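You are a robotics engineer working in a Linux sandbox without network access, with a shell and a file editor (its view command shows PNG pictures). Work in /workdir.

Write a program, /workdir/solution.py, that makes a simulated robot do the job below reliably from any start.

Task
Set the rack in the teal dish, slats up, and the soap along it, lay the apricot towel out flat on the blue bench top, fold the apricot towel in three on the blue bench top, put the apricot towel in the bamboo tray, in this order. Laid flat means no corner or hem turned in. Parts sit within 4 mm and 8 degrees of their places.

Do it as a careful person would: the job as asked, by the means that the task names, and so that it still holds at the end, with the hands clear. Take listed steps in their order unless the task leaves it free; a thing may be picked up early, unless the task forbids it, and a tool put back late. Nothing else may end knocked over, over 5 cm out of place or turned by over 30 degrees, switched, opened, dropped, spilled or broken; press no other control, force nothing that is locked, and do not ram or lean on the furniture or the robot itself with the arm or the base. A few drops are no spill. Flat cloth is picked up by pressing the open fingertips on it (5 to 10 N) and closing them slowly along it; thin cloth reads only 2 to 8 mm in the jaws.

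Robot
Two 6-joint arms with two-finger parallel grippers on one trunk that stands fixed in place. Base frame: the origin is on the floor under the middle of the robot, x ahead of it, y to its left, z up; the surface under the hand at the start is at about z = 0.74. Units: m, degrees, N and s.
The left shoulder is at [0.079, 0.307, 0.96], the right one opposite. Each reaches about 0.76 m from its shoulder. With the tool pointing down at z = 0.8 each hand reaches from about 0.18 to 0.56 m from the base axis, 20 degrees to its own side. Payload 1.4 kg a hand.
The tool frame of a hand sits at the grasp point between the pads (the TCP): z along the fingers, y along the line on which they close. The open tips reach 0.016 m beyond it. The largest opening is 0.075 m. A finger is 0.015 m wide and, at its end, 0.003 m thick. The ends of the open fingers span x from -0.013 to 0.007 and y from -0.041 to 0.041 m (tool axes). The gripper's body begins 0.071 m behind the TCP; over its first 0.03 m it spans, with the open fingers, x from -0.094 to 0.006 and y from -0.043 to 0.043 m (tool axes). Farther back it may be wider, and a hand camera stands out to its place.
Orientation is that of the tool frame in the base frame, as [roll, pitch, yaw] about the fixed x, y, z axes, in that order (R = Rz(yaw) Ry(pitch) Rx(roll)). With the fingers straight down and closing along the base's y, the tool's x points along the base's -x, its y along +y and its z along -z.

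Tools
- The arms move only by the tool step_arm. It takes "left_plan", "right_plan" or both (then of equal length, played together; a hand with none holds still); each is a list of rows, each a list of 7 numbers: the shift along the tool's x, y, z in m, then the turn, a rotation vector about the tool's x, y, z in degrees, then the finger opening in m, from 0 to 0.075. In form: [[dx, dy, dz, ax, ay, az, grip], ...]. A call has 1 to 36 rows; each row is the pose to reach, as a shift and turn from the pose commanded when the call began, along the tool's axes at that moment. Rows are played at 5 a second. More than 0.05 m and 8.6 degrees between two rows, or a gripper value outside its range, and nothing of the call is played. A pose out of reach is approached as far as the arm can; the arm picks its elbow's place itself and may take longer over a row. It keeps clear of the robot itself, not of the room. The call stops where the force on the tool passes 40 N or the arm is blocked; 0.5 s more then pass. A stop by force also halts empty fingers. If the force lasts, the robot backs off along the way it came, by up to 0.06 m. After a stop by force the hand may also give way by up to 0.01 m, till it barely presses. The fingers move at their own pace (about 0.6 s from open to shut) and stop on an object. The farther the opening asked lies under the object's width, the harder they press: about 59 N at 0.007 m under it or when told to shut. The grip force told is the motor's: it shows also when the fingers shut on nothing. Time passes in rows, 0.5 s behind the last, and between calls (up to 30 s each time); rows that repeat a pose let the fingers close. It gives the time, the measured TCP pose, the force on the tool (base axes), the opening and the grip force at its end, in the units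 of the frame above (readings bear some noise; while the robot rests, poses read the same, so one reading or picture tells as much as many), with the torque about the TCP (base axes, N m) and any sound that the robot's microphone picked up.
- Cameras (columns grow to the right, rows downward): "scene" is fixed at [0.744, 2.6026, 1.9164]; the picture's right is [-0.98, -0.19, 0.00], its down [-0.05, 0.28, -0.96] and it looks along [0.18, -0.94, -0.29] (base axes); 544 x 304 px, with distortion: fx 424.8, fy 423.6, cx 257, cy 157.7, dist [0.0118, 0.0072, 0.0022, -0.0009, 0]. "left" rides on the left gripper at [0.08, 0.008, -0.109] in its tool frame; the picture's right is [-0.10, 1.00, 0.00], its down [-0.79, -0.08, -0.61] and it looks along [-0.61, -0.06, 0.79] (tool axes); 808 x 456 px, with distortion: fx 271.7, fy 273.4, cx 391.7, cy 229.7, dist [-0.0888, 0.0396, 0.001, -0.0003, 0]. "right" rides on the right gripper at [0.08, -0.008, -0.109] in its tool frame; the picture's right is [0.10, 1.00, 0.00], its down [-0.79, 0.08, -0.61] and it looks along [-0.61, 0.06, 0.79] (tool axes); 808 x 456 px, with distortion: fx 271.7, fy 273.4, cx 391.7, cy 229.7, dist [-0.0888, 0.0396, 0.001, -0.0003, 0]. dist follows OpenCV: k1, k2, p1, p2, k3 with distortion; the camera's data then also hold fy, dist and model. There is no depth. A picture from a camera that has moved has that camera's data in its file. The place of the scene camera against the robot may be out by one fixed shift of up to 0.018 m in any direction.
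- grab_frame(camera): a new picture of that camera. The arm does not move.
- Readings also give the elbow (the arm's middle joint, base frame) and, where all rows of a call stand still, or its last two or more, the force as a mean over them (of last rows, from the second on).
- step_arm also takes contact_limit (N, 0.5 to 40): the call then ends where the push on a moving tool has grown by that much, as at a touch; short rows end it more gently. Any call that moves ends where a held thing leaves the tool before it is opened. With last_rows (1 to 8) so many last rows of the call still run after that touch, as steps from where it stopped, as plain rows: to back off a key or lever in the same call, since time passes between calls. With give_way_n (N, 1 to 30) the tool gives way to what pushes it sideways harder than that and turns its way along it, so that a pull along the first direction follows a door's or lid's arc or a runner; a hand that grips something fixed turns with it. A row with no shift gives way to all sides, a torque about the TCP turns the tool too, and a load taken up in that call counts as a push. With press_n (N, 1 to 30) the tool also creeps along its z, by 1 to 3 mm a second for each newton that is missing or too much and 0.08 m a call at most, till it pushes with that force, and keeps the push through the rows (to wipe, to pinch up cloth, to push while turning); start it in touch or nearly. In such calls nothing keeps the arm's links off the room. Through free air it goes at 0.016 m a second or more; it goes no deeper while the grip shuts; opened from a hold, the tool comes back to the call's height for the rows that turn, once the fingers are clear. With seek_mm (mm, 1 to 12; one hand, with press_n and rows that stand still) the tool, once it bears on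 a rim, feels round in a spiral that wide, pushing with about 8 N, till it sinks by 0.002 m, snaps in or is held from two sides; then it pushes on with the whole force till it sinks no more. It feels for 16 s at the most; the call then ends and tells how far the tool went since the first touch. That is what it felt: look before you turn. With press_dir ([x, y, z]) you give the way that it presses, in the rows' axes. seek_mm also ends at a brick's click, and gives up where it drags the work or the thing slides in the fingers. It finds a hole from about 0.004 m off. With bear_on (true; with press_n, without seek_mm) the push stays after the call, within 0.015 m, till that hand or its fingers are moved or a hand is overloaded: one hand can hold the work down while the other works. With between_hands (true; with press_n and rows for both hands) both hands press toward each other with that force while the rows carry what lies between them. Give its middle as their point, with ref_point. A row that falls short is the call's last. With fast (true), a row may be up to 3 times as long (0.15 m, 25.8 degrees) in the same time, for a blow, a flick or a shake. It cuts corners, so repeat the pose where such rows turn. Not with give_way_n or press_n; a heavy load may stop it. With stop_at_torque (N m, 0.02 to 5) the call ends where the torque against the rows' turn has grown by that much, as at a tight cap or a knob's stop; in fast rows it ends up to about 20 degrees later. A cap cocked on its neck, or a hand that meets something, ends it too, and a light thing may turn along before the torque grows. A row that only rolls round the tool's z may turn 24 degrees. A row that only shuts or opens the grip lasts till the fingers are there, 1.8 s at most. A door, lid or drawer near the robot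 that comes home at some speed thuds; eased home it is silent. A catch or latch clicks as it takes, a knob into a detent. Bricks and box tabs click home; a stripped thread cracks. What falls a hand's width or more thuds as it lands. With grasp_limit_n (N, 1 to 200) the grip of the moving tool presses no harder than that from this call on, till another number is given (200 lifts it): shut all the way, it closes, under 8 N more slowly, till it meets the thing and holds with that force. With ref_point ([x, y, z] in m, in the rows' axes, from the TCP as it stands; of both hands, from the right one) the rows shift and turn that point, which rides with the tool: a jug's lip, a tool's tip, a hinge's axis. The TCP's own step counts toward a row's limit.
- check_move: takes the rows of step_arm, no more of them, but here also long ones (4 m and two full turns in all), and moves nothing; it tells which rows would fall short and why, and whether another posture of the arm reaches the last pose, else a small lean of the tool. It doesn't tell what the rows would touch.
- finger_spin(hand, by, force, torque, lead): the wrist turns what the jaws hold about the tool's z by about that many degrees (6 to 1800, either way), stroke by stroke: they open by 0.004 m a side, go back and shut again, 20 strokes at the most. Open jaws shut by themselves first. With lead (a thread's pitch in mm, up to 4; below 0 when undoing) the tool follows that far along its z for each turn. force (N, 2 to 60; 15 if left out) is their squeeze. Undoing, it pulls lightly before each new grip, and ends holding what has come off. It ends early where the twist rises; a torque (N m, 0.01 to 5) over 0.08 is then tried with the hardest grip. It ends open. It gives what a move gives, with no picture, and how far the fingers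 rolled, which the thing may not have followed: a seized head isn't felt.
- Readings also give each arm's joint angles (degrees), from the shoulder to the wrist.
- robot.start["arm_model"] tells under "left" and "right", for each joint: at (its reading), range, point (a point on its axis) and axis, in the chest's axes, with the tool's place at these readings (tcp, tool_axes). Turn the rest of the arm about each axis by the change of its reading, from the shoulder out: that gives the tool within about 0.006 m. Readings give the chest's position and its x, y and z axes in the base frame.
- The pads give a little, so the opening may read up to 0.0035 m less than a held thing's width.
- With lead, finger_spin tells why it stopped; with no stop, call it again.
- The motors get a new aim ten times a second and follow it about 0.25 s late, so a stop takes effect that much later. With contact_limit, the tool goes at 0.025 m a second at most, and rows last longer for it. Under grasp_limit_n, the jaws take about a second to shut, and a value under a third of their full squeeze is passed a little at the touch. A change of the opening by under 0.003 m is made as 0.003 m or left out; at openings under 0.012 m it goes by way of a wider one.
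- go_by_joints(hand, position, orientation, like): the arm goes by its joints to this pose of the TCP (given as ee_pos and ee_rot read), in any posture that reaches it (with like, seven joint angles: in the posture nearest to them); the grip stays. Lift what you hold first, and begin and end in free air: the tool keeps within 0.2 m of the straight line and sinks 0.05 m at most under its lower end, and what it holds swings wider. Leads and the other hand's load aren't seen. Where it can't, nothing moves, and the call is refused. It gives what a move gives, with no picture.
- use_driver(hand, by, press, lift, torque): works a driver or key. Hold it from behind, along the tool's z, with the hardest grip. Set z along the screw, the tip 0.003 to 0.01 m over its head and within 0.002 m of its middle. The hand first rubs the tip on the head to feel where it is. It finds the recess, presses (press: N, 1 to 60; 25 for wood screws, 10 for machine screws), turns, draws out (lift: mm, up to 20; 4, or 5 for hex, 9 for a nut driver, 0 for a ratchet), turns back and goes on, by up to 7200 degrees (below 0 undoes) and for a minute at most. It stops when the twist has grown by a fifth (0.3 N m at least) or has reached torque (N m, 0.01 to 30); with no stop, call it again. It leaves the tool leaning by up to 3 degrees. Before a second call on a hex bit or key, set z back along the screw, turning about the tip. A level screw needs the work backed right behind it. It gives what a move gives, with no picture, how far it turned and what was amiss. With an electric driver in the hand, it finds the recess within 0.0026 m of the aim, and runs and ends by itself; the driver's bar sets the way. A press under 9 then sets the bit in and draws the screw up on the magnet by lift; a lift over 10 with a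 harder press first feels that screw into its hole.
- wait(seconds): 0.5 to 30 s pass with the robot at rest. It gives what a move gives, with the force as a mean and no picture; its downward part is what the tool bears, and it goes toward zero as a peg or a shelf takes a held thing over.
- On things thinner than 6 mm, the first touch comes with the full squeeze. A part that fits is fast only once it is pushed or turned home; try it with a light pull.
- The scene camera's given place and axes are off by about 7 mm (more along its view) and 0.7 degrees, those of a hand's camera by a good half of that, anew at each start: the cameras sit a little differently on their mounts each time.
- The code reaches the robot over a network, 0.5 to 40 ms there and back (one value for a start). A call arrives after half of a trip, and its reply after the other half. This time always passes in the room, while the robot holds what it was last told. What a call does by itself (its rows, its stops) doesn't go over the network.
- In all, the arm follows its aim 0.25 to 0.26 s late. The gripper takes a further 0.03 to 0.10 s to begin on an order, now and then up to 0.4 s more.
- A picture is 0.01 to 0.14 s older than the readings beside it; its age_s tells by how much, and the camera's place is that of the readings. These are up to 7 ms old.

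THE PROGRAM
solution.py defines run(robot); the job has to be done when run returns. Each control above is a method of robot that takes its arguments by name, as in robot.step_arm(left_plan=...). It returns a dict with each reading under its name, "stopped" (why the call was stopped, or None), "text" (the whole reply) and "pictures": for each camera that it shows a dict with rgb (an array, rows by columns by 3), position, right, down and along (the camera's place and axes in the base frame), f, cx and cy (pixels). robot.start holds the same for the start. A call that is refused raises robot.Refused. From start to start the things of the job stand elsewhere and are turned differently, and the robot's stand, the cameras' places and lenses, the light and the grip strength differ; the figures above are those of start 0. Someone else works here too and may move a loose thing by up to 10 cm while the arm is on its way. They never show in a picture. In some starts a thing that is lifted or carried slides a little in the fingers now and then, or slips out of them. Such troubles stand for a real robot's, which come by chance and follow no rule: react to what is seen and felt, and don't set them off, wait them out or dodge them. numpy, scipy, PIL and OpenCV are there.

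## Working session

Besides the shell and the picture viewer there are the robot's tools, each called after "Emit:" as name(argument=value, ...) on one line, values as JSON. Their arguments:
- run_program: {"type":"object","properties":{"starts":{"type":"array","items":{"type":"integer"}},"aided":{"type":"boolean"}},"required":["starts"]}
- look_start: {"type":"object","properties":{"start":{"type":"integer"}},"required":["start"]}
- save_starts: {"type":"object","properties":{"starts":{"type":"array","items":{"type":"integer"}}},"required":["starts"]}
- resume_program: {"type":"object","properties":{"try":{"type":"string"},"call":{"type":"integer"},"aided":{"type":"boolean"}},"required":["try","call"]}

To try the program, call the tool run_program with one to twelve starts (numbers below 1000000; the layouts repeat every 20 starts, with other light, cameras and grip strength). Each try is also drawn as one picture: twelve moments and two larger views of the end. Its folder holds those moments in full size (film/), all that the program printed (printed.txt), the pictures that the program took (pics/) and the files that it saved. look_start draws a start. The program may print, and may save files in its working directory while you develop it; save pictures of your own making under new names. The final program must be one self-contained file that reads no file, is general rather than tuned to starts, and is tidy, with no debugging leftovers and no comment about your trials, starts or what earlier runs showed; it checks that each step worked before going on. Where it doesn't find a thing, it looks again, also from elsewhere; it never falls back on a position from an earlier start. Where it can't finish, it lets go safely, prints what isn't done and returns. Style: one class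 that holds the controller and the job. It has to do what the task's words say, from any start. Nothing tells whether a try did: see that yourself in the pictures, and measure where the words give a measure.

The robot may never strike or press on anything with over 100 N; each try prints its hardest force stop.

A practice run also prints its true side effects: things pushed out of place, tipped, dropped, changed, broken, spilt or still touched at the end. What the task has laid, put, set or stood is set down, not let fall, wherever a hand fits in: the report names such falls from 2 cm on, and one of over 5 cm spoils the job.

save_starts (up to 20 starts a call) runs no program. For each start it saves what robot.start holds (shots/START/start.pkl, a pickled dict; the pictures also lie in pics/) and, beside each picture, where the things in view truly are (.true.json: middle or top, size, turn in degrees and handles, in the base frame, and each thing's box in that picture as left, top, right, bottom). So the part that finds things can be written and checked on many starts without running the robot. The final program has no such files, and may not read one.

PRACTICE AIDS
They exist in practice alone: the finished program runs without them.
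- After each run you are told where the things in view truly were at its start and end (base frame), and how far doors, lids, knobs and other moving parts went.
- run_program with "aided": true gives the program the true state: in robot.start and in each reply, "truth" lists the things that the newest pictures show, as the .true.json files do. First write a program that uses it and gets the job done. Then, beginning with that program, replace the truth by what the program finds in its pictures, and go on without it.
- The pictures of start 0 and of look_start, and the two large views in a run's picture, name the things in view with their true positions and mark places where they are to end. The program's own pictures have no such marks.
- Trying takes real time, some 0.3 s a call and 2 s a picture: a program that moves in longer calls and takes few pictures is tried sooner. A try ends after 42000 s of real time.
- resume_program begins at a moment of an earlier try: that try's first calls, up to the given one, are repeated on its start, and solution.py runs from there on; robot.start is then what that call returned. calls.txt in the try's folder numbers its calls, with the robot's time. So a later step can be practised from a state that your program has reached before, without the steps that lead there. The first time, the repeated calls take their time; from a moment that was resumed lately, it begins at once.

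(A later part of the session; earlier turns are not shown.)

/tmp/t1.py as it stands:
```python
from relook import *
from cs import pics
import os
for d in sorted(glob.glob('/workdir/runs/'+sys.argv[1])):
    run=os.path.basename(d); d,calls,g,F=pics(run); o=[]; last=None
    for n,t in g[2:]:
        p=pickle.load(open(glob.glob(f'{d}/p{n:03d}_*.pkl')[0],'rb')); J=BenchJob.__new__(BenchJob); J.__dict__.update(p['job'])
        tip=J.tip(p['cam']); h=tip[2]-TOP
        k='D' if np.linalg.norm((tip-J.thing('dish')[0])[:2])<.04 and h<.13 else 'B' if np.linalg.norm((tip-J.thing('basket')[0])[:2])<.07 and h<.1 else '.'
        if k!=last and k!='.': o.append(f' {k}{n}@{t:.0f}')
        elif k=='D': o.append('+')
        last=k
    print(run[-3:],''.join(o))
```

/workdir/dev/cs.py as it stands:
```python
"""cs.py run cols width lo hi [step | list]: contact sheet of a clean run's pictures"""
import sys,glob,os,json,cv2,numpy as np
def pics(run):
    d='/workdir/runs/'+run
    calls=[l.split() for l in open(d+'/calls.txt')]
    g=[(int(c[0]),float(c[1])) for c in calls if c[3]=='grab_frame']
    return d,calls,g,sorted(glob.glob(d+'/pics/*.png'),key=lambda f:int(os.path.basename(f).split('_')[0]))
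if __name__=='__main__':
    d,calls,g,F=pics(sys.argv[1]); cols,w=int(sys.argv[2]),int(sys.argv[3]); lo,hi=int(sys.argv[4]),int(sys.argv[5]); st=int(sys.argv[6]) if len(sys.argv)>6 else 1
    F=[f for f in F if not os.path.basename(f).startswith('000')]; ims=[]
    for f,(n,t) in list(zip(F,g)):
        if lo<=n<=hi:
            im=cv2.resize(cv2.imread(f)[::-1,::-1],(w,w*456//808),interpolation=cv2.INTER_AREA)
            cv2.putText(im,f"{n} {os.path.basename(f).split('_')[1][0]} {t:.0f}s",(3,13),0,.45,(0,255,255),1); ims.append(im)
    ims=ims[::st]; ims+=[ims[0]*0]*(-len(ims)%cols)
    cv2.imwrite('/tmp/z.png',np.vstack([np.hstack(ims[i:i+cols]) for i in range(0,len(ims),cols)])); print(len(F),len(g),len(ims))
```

Emit:
run_program(starts=[725,736,756])

```text
start 725: the program ran to its end; ended at 1133 s after 657 calls; force stops 0; side effects: apricot towel is still touched; picture: runs/068_start725/film.png
truly, at the start (base frame, m): teal soap dish middle [0.446, 0.018, 0.748], turned -78.0 degrees; slatted soap rack middle [0.386, -0.11, 0.751], turned -95.0 degrees; lavender guest soap middle [0.418, 0.133, 0.752], turned -7.0 degrees; apricot towel middle [0.573, -0.253, 0.76], its own corners [[0.508, -0.139, 0.769], [0.462, -0.313, 0.747], [0.629, -0.368, 0.782], [0.685, -0.187, 0.747]], 31% lying open; blue bench top top [0.678, 0.17, 0.74], turned -90.0 degrees; guest tray top [0.529, 0.512, 0.745], turned -97.0 degrees; towel basket middle [0.575, -0.254, 0.757], turned -105.0 degrees
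truly, at the end (base frame, m): teal soap dish middle [0.444, 0.018, 0.748], turned -77.0 degrees; slatted soap rack middle [0.443, 0.019, 0.755], turned -77.0 degrees; lavender guest soap middle [0.443, 0.017, 0.778], turned -77.0 degrees; apricot towel middle [0.526, 0.008, 1.12], its own corners [[0.508, 0.063, 0.946], [0.497, 0.019, 0.871], [0.588, 0.045, 1.169], [0.515, 0.052, 1.359]], 13% lying open; blue bench top top [0.678, 0.17, 0.74], turned -90.0 degrees; guest tray top [0.529, 0.512, 0.745], turned -97.0 degrees; towel basket middle [0.575, -0.254, 0.757], turned -105.0 degrees
CUT OFF: the time for practice is up
real seconds 3783

start 736: the program ran to its end; ended at 1074 s after 639 calls; force stops 0; side effects: apricot towel is still touched; picture: runs/068_start736/film.png
truly, at the start (base frame, m): teal soap dish middle [0.425, 0.071, 0.748], turned -166.0 degrees; slatted soap rack middle [0.421, -0.135, 0.751], turned 114.0 degrees; lavender guest soap middle [0.422, 0.184, 0.752], turned -92.0 degrees; apricot towel middle [0.594, -0.265, 0.76], its own corners [[0.485, -0.192, 0.769], [0.522, -0.369, 0.747], [0.696, -0.343, 0.782], [0.665, -0.156, 0.747]], 31% lying open; blue bench top top [0.678, 0.17, 0.74], turned -90.0 degrees; guest tray top [0.515, 0.531, 0.745], turned -93.0 degrees
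truly, at the end (base frame, m): teal soap dish middle [0.425, 0.072, 0.748], turned -165.0 degrees; slatted soap rack middle [0.425, 0.073, 0.755], turned -165.0 degrees; lavender guest soap middle [0.424, 0.072, 0.778], turned 15.0 degrees; apricot towel middle [0.564, 0.012, 0.878], its own corners [[0.573, -0.093, 1.062], [0.51, 0.127, 1.055], [0.642, 0.151, 0.747], [0.689, -0.108, 0.747]], 34% lying open; blue bench top top [0.678, 0.17, 0.74], turned -90.0 degrees; guest tray top [0.515, 0.531, 0.745], turned -93.0 degrees; towel basket middle [0.597, -0.266, 0.757], turned -79.0 degrees
CUT OFF: the time for practice is up
real seconds 3865

start 756: the program ran to its end; ended at 1026 s after 563 calls; force stops 0; side effects: none; picture: runs/068_start756/film.png
truly, at the start (base frame, m): teal soap dish middle [0.425, 0.071, 0.748], turned -166.0 degrees; slatted soap rack middle [0.421, -0.135, 0.751], turned 114.0 degrees; lavender guest soap middle [0.422, 0.184, 0.752], turned -92.0 degrees; apricot towel middle [0.594, -0.265, 0.76], its own corners [[0.485, -0.192, 0.769], [0.522, -0.369, 0.747], [0.696, -0.343, 0.782], [0.665, -0.156, 0.747]], 31% lying open; blue bench top top [0.678, 0.17, 0.74], turned -90.0 degrees; guest tray top [0.515, 0.531, 0.745], turned -93.0 degrees; bamboo tray middle [0.515, 0.531, 0.75], turned -93.0 degrees; towel basket middle [0.596, -0.265, 0.757], turned -78.0 degrees
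truly, at the end (base frame, m): teal soap dish middle [0.425, 0.071, 0.748], turned -166.0 degrees; slatted soap rack middle [0.427, 0.071, 0.755], turned -164.0 degrees; lavender guest soap middle [0.424, 0.072, 0.778], turned 14.0 degrees; apricot towel middle [0.518, 0.514, 0.754], its own corners [[0.403, 0.44, 0.749], [0.661, 0.447, 0.748], [0.642, 0.515, 0.748], [0.383, 0.559, 0.748]], 41% lying open; blue bench top top [0.678, 0.17, 0.74], turned -90.0 degrees; guest tray top [0.515, 0.531, 0.745], turned -93.0 degrees; bamboo tray middle [0.515, 0.531, 0.75], turned -93.0 degrees; towel basket middle [0.596, -0.267, 0.757], turned -79.0 degrees
real seconds 3430
```

```bash
cd /workdir; cp dev/clean66.py solution.py; tail -3 solution.py
```

```text
def run(robot):
    BenchJob(robot).run()
```

```bash
cd /workdir; cp dev/clean65.py solution.py; cmp solution.py runs/065_start702/solution.py && echo "solution.py = file tested in run 065"
```

```text
solution.py = file tested in run 065
```

Emit:
save_starts(starts=[725,736,756])

```text
shots/725: start.pkl, pics/000_scene.true.json, pics/000_right.true.json, pics/000_left.true.json
shots/736: start.pkl, pics/000_scene.true.json, pics/000_right.true.json, pics/000_left.true.json
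shots/756: start.pkl, pics/000_scene.true.json, pics/000_right.true.json, pics/000_left.true.json
```

```bash
cd /workdir/dev; export PYTHONPATH=$PYTHONPATH:.:/tmp; timeout 80 python3 rp.py '068_*'; timeout 50 python3 tl.py '068_*'; timeout 20 python3 /tmp/v2.py '068_start756'; python3 - <<'E'
import cv2,numpy as np
a=cv2.imread('/tmp/z0.png'); b=cv2.imread('/tmp/z.png'); b=np.pad(b,((0,0),(0,a.shape[1]-b.shape[1]),(0,0))); cv2.imwrite('/tmp/zl.png',np.vstack([a,b]))
E
cmp ../solution.py clean65.py && echo same
```

```text
068_start725 [0.45  0.025 0.74 ] [0.526 0.519 0.74 ]
068_start736 [0.418 0.073 0.74 ] [0.504 0.531 0.74 ]
068_start756 [0.418 0.073 0.74 ] [0.506 0.532 0.74 ]
068_start725
   130 175s span 0.384 depth 0.183 fill 0.73 folded False
   202 304s span 0.400 depth 0.171 fill 0.75 folded False
   363 580s span 0.428 depth 0.133 fill 0.75 folded False
   424 687s span 0.400 depth 0.174 fill 0.77 folded False
   507 846s share 0.546 span 0.401 depth 0.214 diag 0.299 curl 0.010 flat False
   555 943s share 0.906 span 0.421 depth 0.271 diag 0.479 curl 0.001 flat False
   583 998s share 0.938 span 0.433 depth 0.268 diag 0.498 curl 0.003 flat False
   611 1054s share 0.802 span 0.434 depth 0.242 diag 0.475 curl 0.002 flat False
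068_start736
   163 204s span 0.423 depth 0.168 fill 0.72 folded False
   210 293s share 0.792 span 0.428 depth 0.242 diag 0.458 curl 0.002 flat False
   258 387s share 0.768 span 0.424 depth 0.245 diag 0.462 curl 0.003 flat False
   304 478s share 0.657 span 0.430 depth 0.201 diag 0.449 curl 0.007 flat False
   360 583s share 0.676 span 0.422 depth 0.226 diag 0.459 curl 0.016 flat False
   561 934s span 0.375 depth 0.190 fill 0.71 folded False
   608 1020s share 0.977 span 0.432 depth 0.268 diag 0.504 curl 0.002 flat True
068_start756
   177 276s share 0.913 span 0.416 depth 0.278 diag 0.458 curl 0.001 flat False
   205 330s share 0.989 span 0.438 depth 0.278 diag 0.509 curl 0.004 flat True
   243 400s span 0.282 depth 0.158 fill 0.96 folded True
   268 453s TRAY span 0.173 depth 0.291 fill 0.87 folded False out 0.000
   272 458s span 0.194 depth 0.294 fill 0.90 folded False
   368 645s span 0.383 depth 0.158 fill 0.78 folded False
   415 735s share 0.603 span 0.392 depth 0.265 diag 0.420 curl 0.007 flat False
   488 888s share 0.984 span 0.436 depth 0.279 diag 0.502 curl 0.004 flat True
   532 968s span 0.281 depth 0.167 fill 0.96 folded True
   557 1017s TRAY span 0.173 depth 0.287 fill 0.95 folded False out -0.009
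same
```

View /tmp/zl.png

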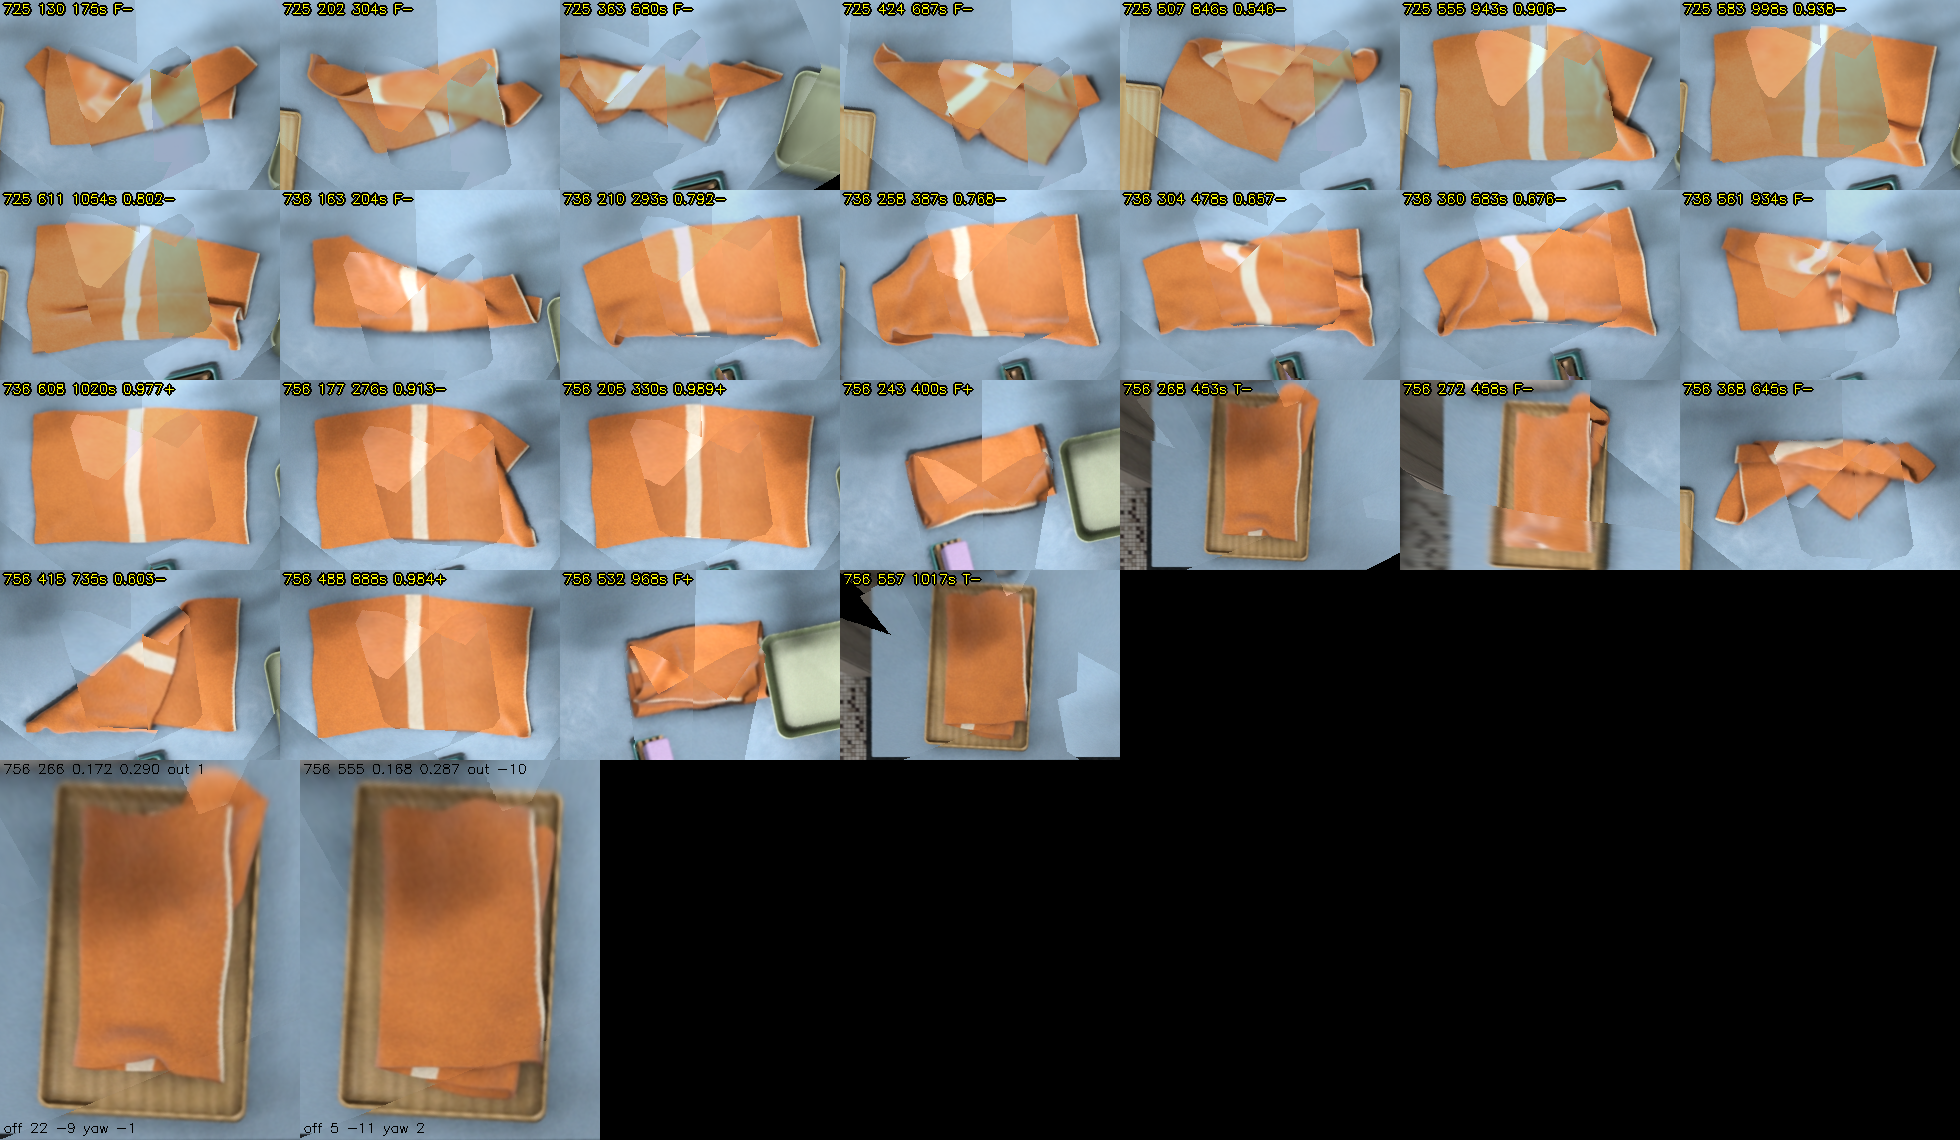

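```bash
cd /workdir; cmp solution.py runs/065_start719/solution.py && echo "identical to tested file"; python3 -m py_compile solution.py && echo compiles; grep -nE "open\(|pickle|truth|import time|PracticeOver|imwrite|imread" solution.py; grep -c "^class " solution.py; cd dev; export PYTHONPATH=$PYTHONPATH:.:/tmp; timeout 70 python3 /tmp/t1.py '065_*' | cut -c1-220
```

```text
identical to tested file
compiles
1
702  D25@25++++ D58@56 D71@73 D82@84++++ B99@99 D265@395 D323@504
704  D26@27++++ D54@53+++ B69@65 D190@313 D252@438
705  D27@28++++++++ D90@87+++ B107@103 D271@380 D466@740++++++++++ D736@1196
706  D28@27++++++++ D84@75++++ B104@90 D254@391 D322@520
707  D26@27+++ D58@58++++ B84@80 D248@380 D311@494
708  D28@31+++++ D71@70+++ B89@86 D449@759 D504@852 D568@973
709  D29@27+++ D55@50++++++++ B99@86 D319@522 D377@632
711  D30@29++++++++++++++ D113@95+++ B128@109 D348@488 D409@604
713  D25@24+++ D49@52+++++++++ B93@93 D223@308+ D577@923 D637@1039
715  D28@28+++++ D68@60+++ B81@71 D361@565 D430@696
716  D25@26++++ D62@62+++ B78@77 D193@300 D255@418
719  D28@27++++++ D75@69+++ B88@82 D353@544 D415@663
```

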